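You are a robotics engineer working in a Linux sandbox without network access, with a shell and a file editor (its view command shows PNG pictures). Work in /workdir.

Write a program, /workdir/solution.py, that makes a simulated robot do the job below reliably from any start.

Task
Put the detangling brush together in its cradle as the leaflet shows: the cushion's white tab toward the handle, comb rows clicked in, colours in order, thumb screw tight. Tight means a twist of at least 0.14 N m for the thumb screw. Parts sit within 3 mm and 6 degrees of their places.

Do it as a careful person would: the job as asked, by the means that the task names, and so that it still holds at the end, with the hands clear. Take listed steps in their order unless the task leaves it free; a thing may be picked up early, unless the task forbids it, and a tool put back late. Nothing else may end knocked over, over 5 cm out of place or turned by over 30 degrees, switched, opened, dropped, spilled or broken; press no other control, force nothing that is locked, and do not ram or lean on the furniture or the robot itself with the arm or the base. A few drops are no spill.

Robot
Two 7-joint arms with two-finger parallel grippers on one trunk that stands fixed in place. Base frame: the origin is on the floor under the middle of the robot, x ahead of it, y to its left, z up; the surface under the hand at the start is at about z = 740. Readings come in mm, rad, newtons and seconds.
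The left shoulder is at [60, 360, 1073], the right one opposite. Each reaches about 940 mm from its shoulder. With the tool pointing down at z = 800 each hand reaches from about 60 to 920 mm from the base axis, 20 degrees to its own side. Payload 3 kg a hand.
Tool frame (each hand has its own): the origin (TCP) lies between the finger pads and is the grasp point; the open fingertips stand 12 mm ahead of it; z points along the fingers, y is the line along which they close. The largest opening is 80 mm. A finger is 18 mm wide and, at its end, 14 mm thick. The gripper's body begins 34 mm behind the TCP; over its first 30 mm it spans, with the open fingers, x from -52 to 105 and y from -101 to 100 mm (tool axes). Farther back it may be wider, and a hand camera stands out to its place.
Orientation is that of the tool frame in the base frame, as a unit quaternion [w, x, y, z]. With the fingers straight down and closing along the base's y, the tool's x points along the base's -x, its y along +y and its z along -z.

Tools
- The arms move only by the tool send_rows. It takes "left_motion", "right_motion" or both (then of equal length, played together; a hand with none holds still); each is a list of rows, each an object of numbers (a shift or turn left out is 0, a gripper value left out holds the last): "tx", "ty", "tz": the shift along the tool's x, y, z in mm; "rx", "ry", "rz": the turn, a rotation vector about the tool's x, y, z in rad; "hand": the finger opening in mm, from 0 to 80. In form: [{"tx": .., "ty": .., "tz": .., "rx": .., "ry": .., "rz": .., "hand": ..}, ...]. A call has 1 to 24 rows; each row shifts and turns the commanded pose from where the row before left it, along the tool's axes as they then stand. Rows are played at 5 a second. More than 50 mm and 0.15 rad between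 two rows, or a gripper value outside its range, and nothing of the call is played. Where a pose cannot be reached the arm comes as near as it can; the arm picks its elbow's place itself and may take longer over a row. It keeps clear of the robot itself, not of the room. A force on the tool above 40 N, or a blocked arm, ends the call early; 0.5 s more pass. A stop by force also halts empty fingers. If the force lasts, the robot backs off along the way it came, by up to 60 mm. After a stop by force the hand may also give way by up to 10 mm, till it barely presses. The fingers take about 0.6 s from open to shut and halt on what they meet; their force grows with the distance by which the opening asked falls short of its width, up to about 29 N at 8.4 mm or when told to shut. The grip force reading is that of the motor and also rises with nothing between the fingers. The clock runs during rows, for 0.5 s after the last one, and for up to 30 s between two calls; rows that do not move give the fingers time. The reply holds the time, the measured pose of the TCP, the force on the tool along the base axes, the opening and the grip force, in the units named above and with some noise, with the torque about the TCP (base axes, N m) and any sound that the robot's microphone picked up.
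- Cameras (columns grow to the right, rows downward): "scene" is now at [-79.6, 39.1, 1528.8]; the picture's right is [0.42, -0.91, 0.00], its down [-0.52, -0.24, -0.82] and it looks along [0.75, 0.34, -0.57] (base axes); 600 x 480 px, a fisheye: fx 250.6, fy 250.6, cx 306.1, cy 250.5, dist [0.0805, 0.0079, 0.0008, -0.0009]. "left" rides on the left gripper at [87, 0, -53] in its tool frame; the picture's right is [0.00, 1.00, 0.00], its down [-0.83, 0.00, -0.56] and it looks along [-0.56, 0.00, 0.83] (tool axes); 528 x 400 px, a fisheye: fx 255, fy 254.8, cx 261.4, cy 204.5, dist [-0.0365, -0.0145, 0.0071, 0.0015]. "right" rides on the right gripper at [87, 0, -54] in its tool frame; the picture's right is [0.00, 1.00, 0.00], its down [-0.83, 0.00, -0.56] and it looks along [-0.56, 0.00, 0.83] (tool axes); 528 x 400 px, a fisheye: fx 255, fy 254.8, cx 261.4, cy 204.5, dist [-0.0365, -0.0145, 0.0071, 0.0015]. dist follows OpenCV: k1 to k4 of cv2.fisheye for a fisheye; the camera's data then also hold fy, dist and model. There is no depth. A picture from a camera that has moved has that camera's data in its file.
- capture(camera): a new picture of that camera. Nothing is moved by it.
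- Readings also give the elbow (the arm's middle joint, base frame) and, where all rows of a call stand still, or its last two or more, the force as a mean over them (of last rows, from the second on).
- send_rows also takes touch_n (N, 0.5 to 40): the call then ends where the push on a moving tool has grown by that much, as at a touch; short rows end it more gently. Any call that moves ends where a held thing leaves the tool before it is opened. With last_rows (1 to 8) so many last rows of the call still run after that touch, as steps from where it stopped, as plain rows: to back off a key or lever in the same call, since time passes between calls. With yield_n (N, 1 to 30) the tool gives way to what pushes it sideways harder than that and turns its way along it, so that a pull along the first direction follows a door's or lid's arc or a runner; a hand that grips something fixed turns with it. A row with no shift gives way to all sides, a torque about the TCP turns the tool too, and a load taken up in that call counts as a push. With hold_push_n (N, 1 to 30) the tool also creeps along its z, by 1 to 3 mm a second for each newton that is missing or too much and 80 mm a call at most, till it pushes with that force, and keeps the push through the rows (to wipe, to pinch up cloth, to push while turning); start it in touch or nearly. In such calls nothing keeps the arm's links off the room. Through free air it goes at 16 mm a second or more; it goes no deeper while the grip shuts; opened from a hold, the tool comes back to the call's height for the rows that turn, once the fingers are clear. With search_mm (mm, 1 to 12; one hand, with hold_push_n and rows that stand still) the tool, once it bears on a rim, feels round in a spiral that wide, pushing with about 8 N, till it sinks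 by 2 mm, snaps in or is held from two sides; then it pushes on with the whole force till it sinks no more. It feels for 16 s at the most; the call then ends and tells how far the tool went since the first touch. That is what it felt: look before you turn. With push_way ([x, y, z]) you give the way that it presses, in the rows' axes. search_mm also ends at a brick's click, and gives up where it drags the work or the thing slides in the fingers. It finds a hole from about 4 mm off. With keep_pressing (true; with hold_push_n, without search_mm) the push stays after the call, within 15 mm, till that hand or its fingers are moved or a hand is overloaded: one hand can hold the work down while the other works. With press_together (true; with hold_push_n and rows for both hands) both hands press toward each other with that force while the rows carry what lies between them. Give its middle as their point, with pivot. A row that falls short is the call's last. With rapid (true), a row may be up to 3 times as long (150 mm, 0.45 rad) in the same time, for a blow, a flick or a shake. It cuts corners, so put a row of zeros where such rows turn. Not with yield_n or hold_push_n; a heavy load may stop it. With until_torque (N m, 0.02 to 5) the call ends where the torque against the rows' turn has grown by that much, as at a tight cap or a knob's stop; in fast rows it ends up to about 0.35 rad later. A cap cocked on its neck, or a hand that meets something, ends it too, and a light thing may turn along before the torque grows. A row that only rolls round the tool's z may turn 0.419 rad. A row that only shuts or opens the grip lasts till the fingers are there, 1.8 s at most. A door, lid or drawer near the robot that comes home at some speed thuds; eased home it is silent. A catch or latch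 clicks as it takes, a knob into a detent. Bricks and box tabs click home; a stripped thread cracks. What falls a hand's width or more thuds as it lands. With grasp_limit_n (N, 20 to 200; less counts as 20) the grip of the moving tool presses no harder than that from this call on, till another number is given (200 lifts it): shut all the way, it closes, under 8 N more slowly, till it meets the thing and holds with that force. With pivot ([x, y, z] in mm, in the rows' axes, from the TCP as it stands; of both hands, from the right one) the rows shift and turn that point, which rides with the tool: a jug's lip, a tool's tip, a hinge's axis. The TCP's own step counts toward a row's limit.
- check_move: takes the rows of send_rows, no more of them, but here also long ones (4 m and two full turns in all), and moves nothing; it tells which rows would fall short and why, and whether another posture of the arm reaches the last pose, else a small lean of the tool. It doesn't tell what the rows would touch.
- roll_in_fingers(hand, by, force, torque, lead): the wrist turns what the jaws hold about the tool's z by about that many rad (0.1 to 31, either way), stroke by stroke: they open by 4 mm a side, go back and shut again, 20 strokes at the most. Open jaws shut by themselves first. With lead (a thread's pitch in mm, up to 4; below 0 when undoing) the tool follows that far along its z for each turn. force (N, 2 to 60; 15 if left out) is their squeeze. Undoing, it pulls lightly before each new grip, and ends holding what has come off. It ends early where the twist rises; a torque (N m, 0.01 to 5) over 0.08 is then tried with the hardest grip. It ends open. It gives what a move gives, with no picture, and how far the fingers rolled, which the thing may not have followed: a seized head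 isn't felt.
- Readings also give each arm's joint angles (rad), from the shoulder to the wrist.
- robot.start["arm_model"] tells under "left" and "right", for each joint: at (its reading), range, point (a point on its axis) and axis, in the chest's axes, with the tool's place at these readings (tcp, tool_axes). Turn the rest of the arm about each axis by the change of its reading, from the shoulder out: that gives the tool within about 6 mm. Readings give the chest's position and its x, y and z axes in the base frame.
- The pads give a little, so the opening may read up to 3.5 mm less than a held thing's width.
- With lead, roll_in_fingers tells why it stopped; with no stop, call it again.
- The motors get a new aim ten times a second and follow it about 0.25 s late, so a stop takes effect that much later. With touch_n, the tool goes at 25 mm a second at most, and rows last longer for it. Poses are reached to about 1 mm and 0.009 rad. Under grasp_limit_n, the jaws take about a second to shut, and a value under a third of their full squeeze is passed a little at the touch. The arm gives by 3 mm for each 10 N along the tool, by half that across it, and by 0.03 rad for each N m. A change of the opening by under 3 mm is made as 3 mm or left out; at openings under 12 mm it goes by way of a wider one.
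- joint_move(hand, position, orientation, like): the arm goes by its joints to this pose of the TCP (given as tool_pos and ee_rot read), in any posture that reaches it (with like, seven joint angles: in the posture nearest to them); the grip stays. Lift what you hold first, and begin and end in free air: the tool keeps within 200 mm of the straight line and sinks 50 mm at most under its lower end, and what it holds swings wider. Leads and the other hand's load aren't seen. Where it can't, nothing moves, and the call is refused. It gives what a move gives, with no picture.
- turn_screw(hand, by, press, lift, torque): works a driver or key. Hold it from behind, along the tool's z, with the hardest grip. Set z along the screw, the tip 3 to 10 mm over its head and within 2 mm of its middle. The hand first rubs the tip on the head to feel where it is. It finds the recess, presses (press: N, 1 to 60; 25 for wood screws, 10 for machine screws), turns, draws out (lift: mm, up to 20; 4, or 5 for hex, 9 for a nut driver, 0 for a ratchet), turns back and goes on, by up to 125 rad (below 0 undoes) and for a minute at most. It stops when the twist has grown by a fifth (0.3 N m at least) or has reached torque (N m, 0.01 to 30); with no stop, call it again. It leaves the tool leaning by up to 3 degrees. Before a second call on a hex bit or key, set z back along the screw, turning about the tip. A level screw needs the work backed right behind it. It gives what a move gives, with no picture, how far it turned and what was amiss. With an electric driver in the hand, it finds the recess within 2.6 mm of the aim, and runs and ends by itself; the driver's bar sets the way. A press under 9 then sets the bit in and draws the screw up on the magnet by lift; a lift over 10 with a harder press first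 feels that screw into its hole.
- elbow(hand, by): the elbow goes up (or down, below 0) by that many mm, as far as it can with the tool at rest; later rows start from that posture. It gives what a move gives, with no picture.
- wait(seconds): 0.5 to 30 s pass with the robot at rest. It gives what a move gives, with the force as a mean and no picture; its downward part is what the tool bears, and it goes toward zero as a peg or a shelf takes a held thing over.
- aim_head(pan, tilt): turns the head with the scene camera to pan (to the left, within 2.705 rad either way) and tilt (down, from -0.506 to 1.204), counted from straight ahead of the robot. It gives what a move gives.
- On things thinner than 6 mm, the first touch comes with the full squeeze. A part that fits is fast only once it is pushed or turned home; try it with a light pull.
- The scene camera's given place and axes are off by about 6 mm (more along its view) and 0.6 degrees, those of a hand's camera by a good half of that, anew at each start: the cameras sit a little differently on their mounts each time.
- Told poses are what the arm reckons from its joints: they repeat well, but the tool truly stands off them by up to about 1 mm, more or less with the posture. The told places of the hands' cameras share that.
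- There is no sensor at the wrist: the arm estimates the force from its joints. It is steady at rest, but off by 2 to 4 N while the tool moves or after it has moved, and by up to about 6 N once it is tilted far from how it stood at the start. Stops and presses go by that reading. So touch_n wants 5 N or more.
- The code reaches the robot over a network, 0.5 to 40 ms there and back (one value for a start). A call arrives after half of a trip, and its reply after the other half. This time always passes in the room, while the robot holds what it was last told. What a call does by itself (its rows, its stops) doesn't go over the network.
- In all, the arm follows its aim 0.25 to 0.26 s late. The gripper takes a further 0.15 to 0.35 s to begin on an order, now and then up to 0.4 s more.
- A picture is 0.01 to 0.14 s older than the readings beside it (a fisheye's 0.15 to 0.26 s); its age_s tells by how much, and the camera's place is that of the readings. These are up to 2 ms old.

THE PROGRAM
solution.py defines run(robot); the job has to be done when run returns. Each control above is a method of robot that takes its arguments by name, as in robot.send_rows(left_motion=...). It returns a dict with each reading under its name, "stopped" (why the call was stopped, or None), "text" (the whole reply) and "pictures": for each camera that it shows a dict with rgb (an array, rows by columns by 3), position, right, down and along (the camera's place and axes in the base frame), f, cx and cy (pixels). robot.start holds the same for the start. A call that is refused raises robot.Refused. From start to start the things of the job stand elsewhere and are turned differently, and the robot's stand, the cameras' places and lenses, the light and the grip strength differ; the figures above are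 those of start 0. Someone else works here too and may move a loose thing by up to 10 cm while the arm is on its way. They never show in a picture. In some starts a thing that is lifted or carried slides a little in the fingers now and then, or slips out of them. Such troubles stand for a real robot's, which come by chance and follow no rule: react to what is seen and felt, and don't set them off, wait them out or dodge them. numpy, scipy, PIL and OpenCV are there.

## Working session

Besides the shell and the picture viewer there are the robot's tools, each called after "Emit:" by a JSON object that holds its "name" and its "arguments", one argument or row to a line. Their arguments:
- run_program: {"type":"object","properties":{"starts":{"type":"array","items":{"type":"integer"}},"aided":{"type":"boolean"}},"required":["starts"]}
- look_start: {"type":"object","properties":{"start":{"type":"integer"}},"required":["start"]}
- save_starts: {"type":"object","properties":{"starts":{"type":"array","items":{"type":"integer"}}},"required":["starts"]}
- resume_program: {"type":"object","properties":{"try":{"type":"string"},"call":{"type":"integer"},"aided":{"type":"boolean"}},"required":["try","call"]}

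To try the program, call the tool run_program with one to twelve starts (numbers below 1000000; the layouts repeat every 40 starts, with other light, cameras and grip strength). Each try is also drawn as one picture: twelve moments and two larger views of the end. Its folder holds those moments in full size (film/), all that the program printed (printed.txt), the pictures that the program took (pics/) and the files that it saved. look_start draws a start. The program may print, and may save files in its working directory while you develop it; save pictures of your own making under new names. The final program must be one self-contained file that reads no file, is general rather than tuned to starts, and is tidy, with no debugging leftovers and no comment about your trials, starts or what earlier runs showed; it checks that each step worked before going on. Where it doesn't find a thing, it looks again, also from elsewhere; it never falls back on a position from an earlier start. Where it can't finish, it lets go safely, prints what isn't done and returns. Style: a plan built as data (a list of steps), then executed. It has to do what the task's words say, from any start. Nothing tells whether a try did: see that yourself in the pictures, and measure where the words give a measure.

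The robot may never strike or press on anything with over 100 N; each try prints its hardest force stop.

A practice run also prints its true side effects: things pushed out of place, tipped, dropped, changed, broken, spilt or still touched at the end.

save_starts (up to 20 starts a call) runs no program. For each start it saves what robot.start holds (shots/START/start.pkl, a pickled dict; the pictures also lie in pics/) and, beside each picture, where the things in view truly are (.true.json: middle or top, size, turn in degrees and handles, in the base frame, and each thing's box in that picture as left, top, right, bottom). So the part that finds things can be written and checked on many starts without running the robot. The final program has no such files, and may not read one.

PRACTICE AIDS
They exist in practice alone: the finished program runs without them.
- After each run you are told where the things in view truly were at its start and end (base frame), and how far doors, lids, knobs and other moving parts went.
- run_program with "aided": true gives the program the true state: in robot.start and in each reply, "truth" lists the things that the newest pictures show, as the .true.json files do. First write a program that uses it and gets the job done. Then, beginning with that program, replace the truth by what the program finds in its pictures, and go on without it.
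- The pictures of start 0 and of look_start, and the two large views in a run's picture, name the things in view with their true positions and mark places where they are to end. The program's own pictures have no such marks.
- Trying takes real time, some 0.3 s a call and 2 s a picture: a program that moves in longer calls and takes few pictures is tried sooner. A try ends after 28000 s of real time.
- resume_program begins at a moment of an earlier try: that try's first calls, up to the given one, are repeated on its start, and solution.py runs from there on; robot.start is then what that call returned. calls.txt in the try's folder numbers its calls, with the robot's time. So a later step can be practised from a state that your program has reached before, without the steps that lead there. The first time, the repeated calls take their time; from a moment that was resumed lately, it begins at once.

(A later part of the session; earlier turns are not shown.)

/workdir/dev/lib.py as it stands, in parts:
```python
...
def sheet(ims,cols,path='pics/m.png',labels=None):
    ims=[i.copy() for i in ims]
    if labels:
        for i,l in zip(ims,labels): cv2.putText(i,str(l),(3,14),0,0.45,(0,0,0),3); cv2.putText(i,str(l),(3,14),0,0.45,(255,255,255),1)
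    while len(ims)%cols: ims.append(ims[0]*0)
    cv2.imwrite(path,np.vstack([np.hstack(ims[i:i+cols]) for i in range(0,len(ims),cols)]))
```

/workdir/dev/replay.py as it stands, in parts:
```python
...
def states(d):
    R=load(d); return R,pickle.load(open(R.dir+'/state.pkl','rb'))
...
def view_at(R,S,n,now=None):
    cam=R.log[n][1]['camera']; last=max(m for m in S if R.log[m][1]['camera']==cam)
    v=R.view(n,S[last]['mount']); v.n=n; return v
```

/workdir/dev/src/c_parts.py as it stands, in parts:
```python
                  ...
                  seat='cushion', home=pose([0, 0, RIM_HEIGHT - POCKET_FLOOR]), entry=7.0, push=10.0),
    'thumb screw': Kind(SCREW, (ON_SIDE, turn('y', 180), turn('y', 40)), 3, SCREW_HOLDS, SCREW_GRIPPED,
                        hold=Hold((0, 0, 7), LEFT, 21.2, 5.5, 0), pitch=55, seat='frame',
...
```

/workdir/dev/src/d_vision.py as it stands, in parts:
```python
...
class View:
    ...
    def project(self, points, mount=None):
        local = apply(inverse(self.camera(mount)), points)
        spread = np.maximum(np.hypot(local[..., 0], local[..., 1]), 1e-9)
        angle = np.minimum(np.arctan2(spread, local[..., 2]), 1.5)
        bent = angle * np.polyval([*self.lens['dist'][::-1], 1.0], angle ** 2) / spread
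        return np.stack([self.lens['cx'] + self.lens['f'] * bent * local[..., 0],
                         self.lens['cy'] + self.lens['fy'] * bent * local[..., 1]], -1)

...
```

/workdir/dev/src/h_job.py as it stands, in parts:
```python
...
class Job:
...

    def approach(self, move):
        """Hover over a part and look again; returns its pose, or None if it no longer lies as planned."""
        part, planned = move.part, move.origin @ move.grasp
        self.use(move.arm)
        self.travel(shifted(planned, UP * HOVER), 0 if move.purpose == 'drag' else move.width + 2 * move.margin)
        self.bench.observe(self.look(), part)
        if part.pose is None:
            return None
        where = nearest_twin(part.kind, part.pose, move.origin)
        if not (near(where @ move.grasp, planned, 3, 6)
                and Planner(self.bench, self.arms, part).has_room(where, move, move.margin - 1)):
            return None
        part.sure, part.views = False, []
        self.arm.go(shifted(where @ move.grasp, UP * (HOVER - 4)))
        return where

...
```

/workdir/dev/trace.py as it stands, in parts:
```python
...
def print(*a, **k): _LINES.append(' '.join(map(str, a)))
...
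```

```bash
cd /workdir && grep "screw" runs/020_start19/trace.txt | sed 's/thumb screw//; s/approach//' | cut -c1-135 | awk 'NR<=12 || NR>=58' | head -30; cat > /tmp/a.py <<'E'
from replay import *
import re
R,S=states('020_start19')
ns=[n for n in S if S[n]['caller'] in('look_near','approach') and 'frame' in S[n]['fitted']]
ims=[]
for n in ns[:3]+ns[5:8]:
    v=view_at(R,S,n); t=S[n]['truth']['thumb screw']; c=v.project([t['centre']])[0].astype(int); c=np.clip(c,70,[457,329])
    ims.append(cv2.resize(np.clip(v.rgb[c[1]-70:c[1]+70,c[0]-70:c[0]+70,::-1],0,255).astype(np.uint8),None,fx=2.6,fy=2.6,interpolation=cv2.INTER_CUBIC)); print(n,t['centre'],t['tilt'])
sheet(ims,3)
E
./py /tmp/a.py
```

```text
      [764.5  -4.4 758.1] r0/1 ov 0.86 sup 0.48 nv3 err [-4.5  6.6  2.1] ttilt 37
   #470 inspect ->  [769.1 -11.8 757.2] r2/5 ov 0.85 sup 0.51 nv3 err [ 0.1 -0.8  1.2] ttilt 37
#470 t743  shift right w21.2 m5.0 lean 0  [769.1 -11.8 757.2] r2/5 ov 0.85 sup 0.51 nv3 err [ 0.1 -0.8  1.2] ttilt 37
#484 t768  shift right w21.2 m5.0 lean 0  [ 452.2 -111.2  752.8] r2/0  err [ 2.2 -4.2  1.8] ttilt 90
   #489  -> REPLAN  [ 450.9 -105.1  752.8] r2/0 ov 0.62 sup 0.33 nv1 err [0.9 1.9 1.8] ttilt 90
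#489 t772  shift right w21.2 m5.0 lean 0  [ 450.9 -105.1  752.8] r2/0 ov 0.62 sup 0.33 nv1 err [0.9 1.9 1.8] ttilt 90
#504 t792  shift right w21.2 m5.0 lean 0  [ 452.2 -111.2  752.8] r2/0  err [1.2 2.8 1.8] ttilt 90
#519 t811  shift right w21.2 m5.0 lean 0  [ 452.2 -111.2  752.8] r2/0  err [2.2 2.8 1.8] ttilt 90
#534 t831  shift right w21.2 m5.0 lean 0  [ 452.2 -111.2  752.8] r2/0  err [0.2 3.8 1.8] ttilt 90
   #539  -> REPLAN  [ 451.9 -111.3  752.8] r2/0 ov 0.60 sup 0.28 nv1 err [-0.1  3.7  1.8] ttilt 90
#539 t836  shift right w21.2 m5.0 lean 0  [ 451.9 -111.3  752.8] r2/0 ov 0.60 sup 0.28 nv1 err [-0.1  3.7  1.8] ttilt 90
#554 t856  shift right w21.2 m5.0 lean 0  [ 452.2 -111.2  752.8] r2/0  err [0.2 2.8 1.8] ttilt 90
#999 t1415  shift right w21.2 m5.0 lean 0  [ 452.2 -111.2  752.8] r2/0  err [2.2 1.8 1.8] ttilt 90
#1014 t1434  shift right w21.2 m5.0 lean 0  [ 452.2 -111.2  752.8] r2/0  err [0.2 2.8 1.8] ttilt 90
#1029 t1454  shift right w21.2 m5.0 lean 0  [ 452.2 -111.2  752.8] r2/0  err [0.2 1.8 1.8] ttilt 90
#1044 t1473  shift right w21.2 m5.0 lean 0  [ 452.2 -111.2  752.8] r2/0  err [0.2 2.8 1.8] ttilt 90
#1059 t1492  shift right w21.2 m5.0 lean 0  [ 452.2 -111.2  752.8] r2/0  err [0.2 2.8 1.8] ttilt 90
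#1074 t1511  shift right w21.2 m5.0 lean 0  [ 452.2 -111.2  752.8] r2/0  err [0.2 3.8 1.8] ttilt 90
#1089 t1531  shift right w21.2 m5.0 lean 0  [ 452.2 -111.2  752.8] r2/0  err [3.2 0.8 1.8] ttilt 90
#1104 t1550  shift right w21.2 m5.0 lean 0  [ 452.2 -111.2  752.8] r2/0  err [-0.8  1.8  1.8] ttilt 90
#1119 t1569  shift right w21.2 m5.0 lean 0  [ 452.2 -111.2  752.8] r2/0  err [-5.8  1.8  1.8] ttilt 90
   #1124  -> REPLAN  [ 457.8 -111.5  752.8] r2/0 ov 0.65 sup 0.32 nv1 err [-0.2  1.5  1.8] ttilt 90
#1124 t1573  shift right w21.2 m5.0 lean 0  [ 457.8 -111.5  752.8] r2/0 ov 0.65 sup 0.32 nv1 err [-0.2  1.5  1.8] ttilt 90
   #1129  -> REPLAN  [ 457.9 -110.4  752.8] r2/0 ov 0.63 sup 0.42 nv2 err [-0.1  2.6  1.8] ttilt 90
#1129 t1578  shift right w21.2 m5.0 lean 0  [ 457.9 -110.4  752.8] r2/0 ov 0.63 sup 0.42 nv2 err [-0.1  2.6  1.8] ttilt 90
#1144 t1598  shift right w21.2 m5.0 lean 0  [ 452.2 -111.2  752.8] r2/0  err [-0.8  2.8  1.8] ttilt 90
#1159 t1617  shift right w21.2 m5.0 lean 0  [ 452.2 -111.2  752.8] r2/0  err [2.2 2.8 1.8] ttilt 90
set the  in its hole: the thumb screw did not get to its place
#1175 t1637  shift right w21.2 m5.0 lean 0  [ 452.2 -111.2  752.8] r2/0  err [1.2 3.8 1.8] ttilt 90
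   #1179  -> REPLAN  [ 451.2 -113.5  752.8] r2/0 ov 0.66 sup 0.35 nv1 err [0.2 1.5 1.8] ttilt 90
467 [769.0, -11.0, 756.0] 37
470 [769.0, -11.0, 756.0] 37
474 [769.0, -11.0, 756.0] 37
509 [451.0, -114.0, 751.0] 90
524 [450.0, -114.0, 751.0] 90
539 [452.0, -115.0, 751.0] 90
```

```bash
cd /workdir; wc -l dev/src/*; ls runs | tail -30
```

```text
   85 dev/src/a_head.py
  201 dev/src/b_shapes.py
  112 dev/src/c_parts.py
  284 dev/src/d_vision.py
  124 dev/src/e_arm.py
  240 dev/src/f_bench.py
  182 dev/src/g_plan.py
  381 dev/src/h_job.py
 1609 total
018_start0
018_start1
018_start2
018_start3
018_start4
018_start6
019_start1
019_start11
019_start12
019_start13
019_start14
019_start2
019_start3
019_start5
019_start6
019_start7
019_start8
019_start9
020_start10
020_start14
020_start15
020_start16
020_start17
020_start18
020_start19
020_start20
020_start21
020_start22
020_start23
020_start7
```

```bash
cd /workdir; cat dev/src/a_head* dev/src/b_shapes* dev/src/c_parts*
```

```text
"""Assemble the detangling brush in its cradle with two arms and their hand cameras.

Lengths are in mm and angles in rad unless a name says degrees. A pose is a 4x4 matrix.
"""
from collections import namedtuple
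from functools import cached_property, lru_cache
from itertools import islice, product

import cv2
import numpy as np
from scipy import ndimage
from scipy.spatial.transform import Rotation

# ---------------------------------------------------------------- poses

LEVEL = np.eye(3)
AHEAD, LEFT, UP = LEVEL


def turn(axis, degrees):
    """Rotation matrix about a named axis."""
    return Rotation.from_euler(axis, degrees, degrees=True).as_matrix()


def pose(position=(0, 0, 0), rotation=None):
    matrix = np.eye(4)
    matrix[:3, 3] = position
    if rotation is not None:
        matrix[:3, :3] = rotation
    return matrix


def inverse(matrix):
    return pose(-matrix[:3, :3].T @ matrix[:3, 3], matrix[:3, :3].T)


def apply(matrix, points):
    return np.asarray(points, float) @ matrix[:3, :3].T + matrix[:3, 3]


def small_pose(step):
    """Pose from three shifts and a rotation vector."""
    return pose(step[:3], Rotation.from_rotvec(step[3:6]).as_matrix())


def pose_step(matrix):
    return np.concatenate([matrix[:3, 3], Rotation.from_matrix(matrix[:3, :3]).as_rotvec()])


def shifted(matrix, shift):
    return pose(matrix[:3, 3] + shift, matrix[:3, :3])


def nudged(matrix, step, axes):
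    """The pose shifted, and turned about its own origin, along these axes."""
    return pose(matrix[:3, 3] + axes @ step[:3], Rotation.from_rotvec(axes @ step[3:6]).as_matrix() @ matrix[:3, :3])


def gap(a, b):
    """Distance and angle in degrees between two poses."""
    angle = Rotation.from_matrix(a[:3, :3].T @ b[:3, :3]).magnitude()
    return float(np.linalg.norm(a[:3, 3] - b[:3, 3])), float(np.degrees(angle))


def near(a, b, distance, degrees):
    return bool((np.array(gap(a, b)) < (distance, degrees)).all())


def lattice(xs, ys, z):
    """A level grid of points."""
    return np.stack(np.meshgrid(xs, ys, [z], indexing='ij'), -1)[:, :, 0].astype(float)


def unit(vectors):
    return vectors / np.maximum(np.linalg.norm(vectors, axis=-1, keepdims=True), 1e-9)


def heading(vector):
    """Direction of a vector in the table's plane, in degrees."""
    return float(np.degrees(np.arctan2(vector[1], vector[0])))


def wrap(degrees):
    return (degrees + 180.0) % 360.0 - 180.0


# ---------------------------------------------------------------- shapes

class Block:
    """A prism along z whose section is a rounded rectangle; `cut` makes it a hollow."""

    def __init__(self, centre, size, heights, radius=0.0, tone=None, cut=False, taper=1.0):
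        self.centre = np.array(centre, float)
        self.half = np.array(size, float) / 2
        self.low, self.high = heights
        self.radius, self.tone, self.cut, self.taper = radius, tone, cut, taper

    def scale(self, z):
        return 1 + (self.taper - 1) * np.clip((z - self.low) / (self.high - self.low), 0, 1)

    def distance(self, points):
        """Signed distance of points from the block, below zero inside."""
        scale = self.scale(points[..., 2]) if self.taper != 1 else 1.0
        radius = self.radius * scale
        x = np.abs(points[..., 0] - self.centre[0]) - self.half[0] * scale + radius
        y = np.abs(points[..., 1] - self.centre[1]) - self.half[1] * scale + radius
        side = np.hypot(np.maximum(x, 0), np.maximum(y, 0)) + np.minimum(np.maximum(x, y), 0) - radius
        ends = np.maximum(self.low - points[..., 2], points[..., 2] - self.high)
        return np.hypot(np.maximum(side, 0), np.maximum(ends, 0)) + np.minimum(np.maximum(side, ends), 0)

    def outline(self, spacing):
        """Points round the section, from its middle, and their outward normals."""
        core = self.half - self.radius
        points, normals = [], []
        for quarter, (sx, sy) in enumerate([(1, 1), (-1, 1), (-1, -1), (1, -1)]):
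            corner = core * (sx, sy)
            count = max(3, round(self.radius * 1.57 / spacing)) if self.radius else 0
            for angle in (quarter + (np.arange(count) + 0.5) / max(count, 1)) * np.pi / 2:
                normals.append((np.cos(angle), np.sin(angle)))
                points.append(corner + self.radius * np.array(normals[-1]))
            following = core * (-sy, sx)
            count = round(np.linalg.norm(following - corner) / spacing)
            angle = (quarter + 1) * np.pi / 2
            for share in (np.arange(count) + 0.5) / max(count, 1):
                normals.append((np.cos(angle), np.sin(angle)))
                points.append(corner + share * (following - corner) + self.radius * np.array(normals[-1]))
        return np.array(points), np.array(normals)

    def place(self, section, z):
        """3D points from section points and heights."""
        z = np.broadcast_to(z, len(section)).astype(float)
        return np.column_stack([self.centre + section * self.scale(z)[:, None], z])

    def levels(self, spacing):
        count = max(2, round((self.high - self.low) / spacing))
        return self.low + (np.arange(count) + 0.5) / count * (self.high - self.low)

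    def creases(self, spacing):
        """Points on the block's sharp edges with the normals of the two faces that meet there."""
        section, normals = self.outline(spacing)
        normals = np.column_stack([normals, np.zeros(len(normals))])
        found = [(self.place(section, z), normals, np.tile(UP * way, (len(section), 1)))
                 for z, way in ((self.low, -1), (self.high, 1))]
        if not self.radius:
            z = self.levels(spacing)
            for sx in (-1, 1):
                for sy in (-1, 1):
                    found.append((self.place(np.tile(self.half * (sx, sy), (len(z), 1)), z),
                                  np.tile([sx, 0.0, 0.0], (len(z), 1)), np.tile([0.0, sy, 0.0], (len(z), 1))))
        return [np.concatenate(column) for column in zip(*found)]

    def flanks(self, eye, spacing):
        """Points where the line of sight from `eye` grazes the rounded sides, with their normals."""
        sight = eye[:2] - self.centre
        reach = np.linalg.norm(sight)
        if reach < 2 * self.half.max():
            return np.zeros((0, 3)), np.zeros((0, 3))
        z = self.levels(spacing)
        points, normals = [], []
        for way in (-1, 1):
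            across = way * np.array([-sight[1], sight[0]]) / reach
            corner = np.sign(across) * (self.half - self.radius)
            toward = sight - corner
            angle = np.arctan2(toward[1], toward[0]) + way * np.arccos(self.radius / np.linalg.norm(toward))
            normal = np.array([np.cos(angle), np.sin(angle)])
            points.append(self.place(np.tile(corner + self.radius * normal, (len(z), 1)), z))
            normals.append(np.tile([*normal, 0.0], (len(z), 1)))
        return np.concatenate(points), np.concatenate(normals)


class Shape:
    """Blocks added and cut in order, with the sharp edges that a camera can see on them."""

    def __init__(self, blocks, spacing=2.0):
        self.blocks, self.spacing, self.tone = blocks, spacing, blocks[0].tone
        self.solids = [block for block in blocks if not block.cut]
        self.corners = [np.vstack([block.place(section, z) for z in (block.low, block.high)])
                        for block in self.solids for section in [self.hull(block)]]
        self.box = np.array([np.vstack(self.corners).min(0), np.vstack(self.corners).max(0)])
        columns = []
        for index, block in enumerate(blocks):
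            points, first, second = block.creases(spacing)
            quadrants = np.stack([self.distance(points + 0.2 * (a * first + b * second)) < 0
                                  for a, b in ((-1, -1), (1, -1), (-1, 1), (1, 1))], 1)
            convex = quadrants.sum(1) == 1
            signs = np.array([(1, 1), (-1, 1), (1, -1), (-1, -1)])[quadrants.argmax(1)]
            columns.append((points[convex], (first * signs[:, :1])[convex],
                            (second * signs[:, 1:])[convex], np.full(convex.sum(), index)))
        self.points, self.first, self.second, self.owner = [np.concatenate(c) for c in zip(*columns)]

    @staticmethod
    def hull(block):
        if block.radius:
            angles = np.radians(np.arange(11.25, 360, 22.5))
            ring = np.column_stack([np.cos(angles), np.sin(angles)])
            return np.sign(ring) * (block.half - block.radius) + block.radius * ring
        return block.half * [(1, 1), (-1, 1), (-1, -1), (1, -1)]

    def distance(self, points):
        result = np.full(points.shape[:-1], 1e3)
        for block in self.blocks:
            own = block.distance(points)
            result = np.maximum(result, -own) if block.cut else np.minimum(result, own)
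        return result

    @cached_property
    def skin(self):
        """Points all over the surface, about half the spacing apart, and the tone of each."""
        grain = self.spacing / 2
        axes = [np.linspace(low + 0.05, high - 0.05, int((high - low) / grain) + 2) for low, high in self.box.T]
        points = np.stack(np.meshgrid(*axes), -1).reshape(-1, 3)
        points = points[np.abs(self.distance(points) + grain / 2) < grain / 2]
        slope = np.column_stack([self.distance(points + step) - self.distance(points - step) for step in 0.02 * np.eye(3)])
        points = points - unit(slope) * (self.distance(points)[:, None] + 0.05)
        nearest = np.argmin([block.distance(points) for block in self.solids], axis=0)
        return points, np.array([block.tone for block in self.solids])[nearest]

    @cached_property
    def body(self):
        """The points of the surface that have the main tone."""
        points, tones = self.skin
        return points[tones == self.tone]

    def blocks_rays(self, starts, ways, near=0.6, far=140.0):
        """Which rays run into the shape between `near` and `far`."""
        with np.errstate(divide='ignore', invalid='ignore'):
            cuts = (self.box[:, None, :] - starts) / ways
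        travel = np.maximum(np.nanmax(cuts.min(0), 1), near)
        leave = np.minimum(np.nanmin(cuts.max(0), 1), far)
        hit = np.zeros(len(starts), bool)
        active = np.flatnonzero(travel < leave)
        while len(active):
            free = self.distance(starts[active] + travel[active, None] * ways[active])
            hit[active[free < -0.02]] = True
            travel[active] += np.maximum(free, 0.7)
            active = active[~hit[active] & (travel[active] < leave[active])]
        return hit

    def visible_edges(self, eye):
        """Edge points seen from `eye`: points, tangents, outward ways, block numbers, and which are outline."""
        sight = unit(eye - self.points)
        facing = np.stack([(normals * sight).sum(1) for normals in (self.first, self.second)], 1)
        keep = facing.max(1) > 0.05
        columns = [(self.points[keep], np.cross(self.first, self.second)[keep],
                    (self.first + self.second)[keep], self.owner[keep], facing.min(1)[keep] < 0)]
        for index, block in enumerate(self.blocks):
            if block.radius and not block.cut:
                points, normals = block.flanks(eye, self.spacing)
                columns.append((points, np.tile(UP, (len(points), 1)), normals,
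                                np.full(len(points), index), np.ones(len(points), bool)))
        points, tangents, outward, owner, rim = [np.concatenate(c) for c in zip(*columns)]
        sight = unit(eye - points)
        across = unit(np.cross(sight, tangents))
        across *= np.where((across * outward).sum(1) < 0, -1, 1)[:, None]
        seen = ~self.blocks_rays(points + 0.15 * unit(outward), sight)
        seen &= np.abs((sight * tangents).sum(1)) < 0.95
        points, tangents, across, owner, rim, sight = (
            column[seen] for column in (points, tangents, across, owner, rim, sight))
        rim[rim] = ~self.blocks_rays(points[rim] + 0.8 * across[rim], -sight[rim], near=-20.0)
        return points, tangents, across, owner, rim



def resting(shape, rotation, place):
    """The pose of a shape that is turned so and lies with its middle over a place on a surface."""
    lowest = (np.vstack(shape.corners) @ rotation[2]).min()
    return pose([*(place[:2] - (rotation @ shape.box.mean(0))[:2]), place[2] - lowest], rotation)


def shell(low, high, spacing):
    """Points on the faces of a box."""
    axes = [np.linspace(a, b, int(np.ceil((b - a) / spacing)) + 1) for a, b in zip(low, high)]
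    points = np.stack(np.meshgrid(*axes), -1).reshape(-1, 3)
    return points[((points == low) | (points == high)).any(1)]


# The gripper as boxes in the tool frame: one shut finger, and the body with its camera and the wrist.
FINGER = [((-9, 0, -8), (9, 14, 12)), ((-10, 0, -18), (10, 20, -8)), ((-10.5, 2, -40), (10.5, 28, -18))]
GRIPPER = [((-32, -102, -100), (32, 102, -34)), ((-52, -50, -110), (0, 50, -45)), ((0, -50, -110), (75, 50, -35)),
           ((75, -50, -110), (93, 50, -47)), ((93, -50, -110), (105, 50, -57)), ((-60, -60, -230), (60, 60, -110))]
FINGER_POINTS = np.vstack([shell(low, high, 2) for low, high in FINGER])
GRIPPER_POINTS = np.vstack([shell(low, high, 8) for low, high in GRIPPER])


def finger_points(opening):
    return np.vstack([(FINGER_POINTS + LEFT * opening / 2) * (1, side, 1) for side in (-1, 1)])

# ---------------------------------------------------------------- the kit
# The brush's frame has its origin on the table under the middle of the pocket, and x toward the handle.

TABLE_HEIGHT = 740.0        # roughly; it is measured at the start
ROW_COLOURS = ['red', 'orange', 'yellow', 'green', 'blue']      # from the tip toward the handle
RIM_HEIGHT, POCKET_FLOOR, CUSHION_HEIGHT, FRAME_HEIGHT = 22.0, 17.0, 12.0, 8.0
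SLOT_PITCH, SCREW_HOLE, HOLDER_HEIGHT = 16.0, 64.0, 17.5
THREAD_LENGTH, THREAD_PITCH = 6.0, 1.0

BACK = Shape([
    Block((0, 0), (103.4, 55.4), (9, RIM_HEIGHT), 10, 'purple'),
    Block((68, 0), (36, 23.6), (9, RIM_HEIGHT), 0, 'purple'),
    Block((117.3, 0), (94.6, 23.2), (9, RIM_HEIGHT), 10, 'purple'),
    Block((0, 0), (88, 46), (POCKET_FLOOR, RIM_HEIGHT), 0, 'purple', cut=True),
    Block((44, 0), (10, 17.2), (POCKET_FLOOR + 2, RIM_HEIGHT), 0, 'purple', cut=True),
    Block((SCREW_HOLE, 0), (5.1, 5.1), (10, RIM_HEIGHT), 2.55, 'purple', cut=True),
], 2.5)
CRADLE = Shape([Block((27, 0), (196, 87.6), (0, 7.8), 0, 'brown'), Block((-56, 0), (7, 31), (1, 17), 0, 'brown')]
               + [Block((x, side * y), size, (1, top), 0, 'brown') for side in (-1, 1)
                  for x, y, size, top in ((-28, 33, (17, 8), 17), (28, 33, (17, 8), 17), (56, 22, (7, 11), 17),
                                          (105, 17, (19, 8), 17), (80, 34, (7, 7), 10))], 3.0)
RACK = Shape([Block((0, 0), (183.6, 51.8), (0, 3.8), 0, 'brown')]
             + [Block((36 * slot + side * 6.2, 0), (4, 29.6), (1, 11), 0, 'brown')
                for slot in range(-2, 3) for side in (-1, 1)], 3.0)
HOLDER = Shape([Block((0, 0), (26, 26), (0, HOLDER_HEIGHT), 13, 'brown'),
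                Block((0, 0), (6, 6), (1, HOLDER_HEIGHT), 3, 'brown', cut=True)], 1.5)
CUSHION, CUSHION_GRIPPED = (         # the fingers squash its rubber a little
    Shape([Block((0, 0), (87, 45 * squash), (0, 4.9), 0, 'black'),
           Block((0, 0), (82.2, 41 * squash), (1, CUSHION_HEIGHT), 0, 'black'),
           Block((45.4, 0), (6, 14.4), (2.4, 5.2), 0, 'white'),
           Block((39.4, 0), (4.4, 14.6), (10, CUSHION_HEIGHT + 0.3), 0, 'white')]
          + [Block((SLOT_PITCH * slot, 0), (7.5, 33 * squash), (3, CUSHION_HEIGHT), 0, 'black', cut=True)
             for slot in range(-2, 3)]) for squash in (1.0, 0.96))
FRAME = Shape([Block((0, 0), (104, 56), (0, FRAME_HEIGHT), 10.5, 'white'),
               Block((62, 0), (30, 22), (0, FRAME_HEIGHT), 0, 'white'),
               Block((0, 0), (83.4, 42), (0, FRAME_HEIGHT), 0, 'white', cut=True),
               Block((SCREW_HOLE, 0), (6.4, 6.4), (0, FRAME_HEIGHT), 3.2, 'white', cut=True)])
# A comb row stands on its foot at z = 0; the screw's origin is under its knob, the shank points down.
ROWS = {colour: Shape([Block((0, 0), (6.4, 31.6), (0, 10), 0, colour),
                       Block((0, 0), (8.2, 36.5), (9, 16.5), 0, colour)]
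                      + [Block((0, 6.6 * (tooth - 2.5)), (3.9, 3.9), (15.5, 32.5), 1.95, colour, taper=0.65)
                         for tooth in range(6)], 1.6) for colour in ROW_COLOURS}
SCREW, SCREW_GRIPPED = (             # the hand's shadow changes its colours
    Shape([Block((0, 0), (21.2, 21.2), (0, 12), 10.6, knob), Block((0, 0), (4.6, 4.6), (-15.5, 1), 2.3, shank)], 1.3)
    for knob, shank in (('pink', 'steel'), ('shaded pink', 'shaded steel')))

# A hold: the point between the pads and the line along which they close (part's frame), the part's
# width there, how far the fingertips reach below the point, and a cost for being a worse hold.
Hold = namedtuple('Hold', 'point axis width depth cost')
ROW_HOLDS = ([Hold((0, 0, 12.75 + aside), LEFT, 36.5, depth, 0.8 * abs(aside) + cost)
              for aside in (0, 4, -4, 7.5, -7.5) for depth, cost in ((2.8, 0), (0.9, 7), (-0.6, 14))]
             + [Hold((0, aside, 16.25), UP, 32.5, 2.8, 8 + 0.5 * abs(aside)) for aside in (0, 6, -6, 11, -11)])
CUSHION_HOLDS = [Hold((aside, 0, 8.5), LEFT, 41, 1.5, 0.3 * abs(aside)) for aside in (0, 15, -15, 28, -28)]
FRAME_HOLDS = ([Hold((aside, 0, 4), LEFT, 56, 2, 0.2 * abs(aside - 5)) for aside in (5, 28, -15, -30)]
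               + [Hold((66, 0, 4), LEFT, 22, 2, 12), Hold((-46.85, 0, 4), AHEAD, 10.3, 2, 16)]
               + [Hold((aside, side * 24.5, 4), LEFT, 7, 2, 16) for aside in (0, 20, -20) for side in (-1, 1)])
SCREW_HOLDS = ([Hold((0, 0, 6 + aside), turn('z', yaw) @ LEFT, 21.2, depth, abs(aside) + cost)
                for yaw in (0, 45, 90, 135) for aside in (0, 5, -5) for depth, cost in ((7, 0), (4, 3), (2.5, 9))]
               + [Hold((0, 0, 6), UP, 12, -4.2, 10), Hold((0, 0, -1.75), UP, 27.5, 5, 15)])

# A kind of part: its shape, the ways it can lie (the usual one first), the degrees about its z after which it
# looks the same, its holds, and its shape in the fingers if that differs. Then, how it is fitted: from which way
# of lying, by which hold and at which pitch of the fingers; the thing it goes into, its pose there, how deep it
# enters, the push, and whether it clicks.
Kind = namedtuple('Kind', 'shape rests symmetry holds gripped ready hold pitch seat home entry push clicks',
                  defaults=((LEVEL,), 360, (), None, 0, None, 0, None, None, 0.0, 0.0, False))
ON_SIDE = turn('y', 90)
KIT = {
    'brush back': Kind(BACK), 'rack': Kind(RACK), 'holder': Kind(HOLDER),
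    'cushion': Kind(CUSHION, holds=CUSHION_HOLDS, gripped=CUSHION_GRIPPED, hold=CUSHION_HOLDS[0],
                    seat='brush back', home=pose([0, 0, POCKET_FLOOR]), entry=5.0, push=10.0),
    **{colour + ' row': Kind(ROWS[colour], (ON_SIDE, LEVEL, turn('x', 90)), 180, ROW_HOLDS,
                             ready=1, hold=Hold((0, 0, 12.75), LEFT, 36.5, 1.5, 0), seat='cushion',
                             home=pose([SLOT_PITCH * (slot - 2), 0, 3]), entry=9.0, push=24.0, clicks=True)
       for slot, colour in enumerate(ROW_COLOURS)},
    'frame': Kind(FRAME, holds=FRAME_HOLDS, hold=FRAME_HOLDS[0],
                  seat='cushion', home=pose([0, 0, RIM_HEIGHT - POCKET_FLOOR]), entry=7.0, push=10.0),
    'thumb screw': Kind(SCREW, (ON_SIDE, turn('y', 180), turn('y', 40)), 3, SCREW_HOLDS, SCREW_GRIPPED,
                        hold=Hold((0, 0, 7), LEFT, 21.2, 5.5, 0), pitch=55, seat='frame',
                        home=pose([SCREW_HOLE, 0, FRAME_HEIGHT + THREAD_LENGTH]), entry=9.5, push=6.0),
}


@lru_cache
def twins(symmetry):
    """The turns about its z that leave a part looking the same."""
    return np.array([turn('z', yaw) for yaw in range(0, 360, symmetry)])


def nearest_twin(kind, where, other):
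    """Of the poses in which a part looks as it does at `where`, the one that is turned most like `other`."""
    turns = twins(kind.symmetry)
    return where @ pose(rotation=turns[(turns * (where[:3, :3].T @ other[:3, :3])).sum((1, 2)).argmax()])


Rest = namedtuple('Rest', 'number degrees pose')


def nearest_rest(kind, where):
    """The way of lying that a pose is nearest to, how far it is off, and its twin that the rest describes."""
    turns = twins(kind.symmetry)
    agreement = np.array([rest[2] @ turns @ where[2, :3] for rest in kind.rests])
    number, twin = np.unravel_index(agreement.argmax(), agreement.shape)
    return Rest(int(number), np.degrees(np.arccos(min(agreement.max(), 1.0))), where @ pose(rotation=turns[twin].T))


def laid_flat(kind, where, surface):
    """The pose that a part would settle into on a level surface."""
    rest = nearest_rest(kind, where)
    lean = Rotation.align_vectors([UP], [rest.pose[:3, :3] @ kind.rests[rest.number][2]])[0].as_matrix()
    return resting(kind.shape, lean @ rest.pose[:3, :3], [*apply(where, kind.shape.box.mean(0))[:2], surface])
```

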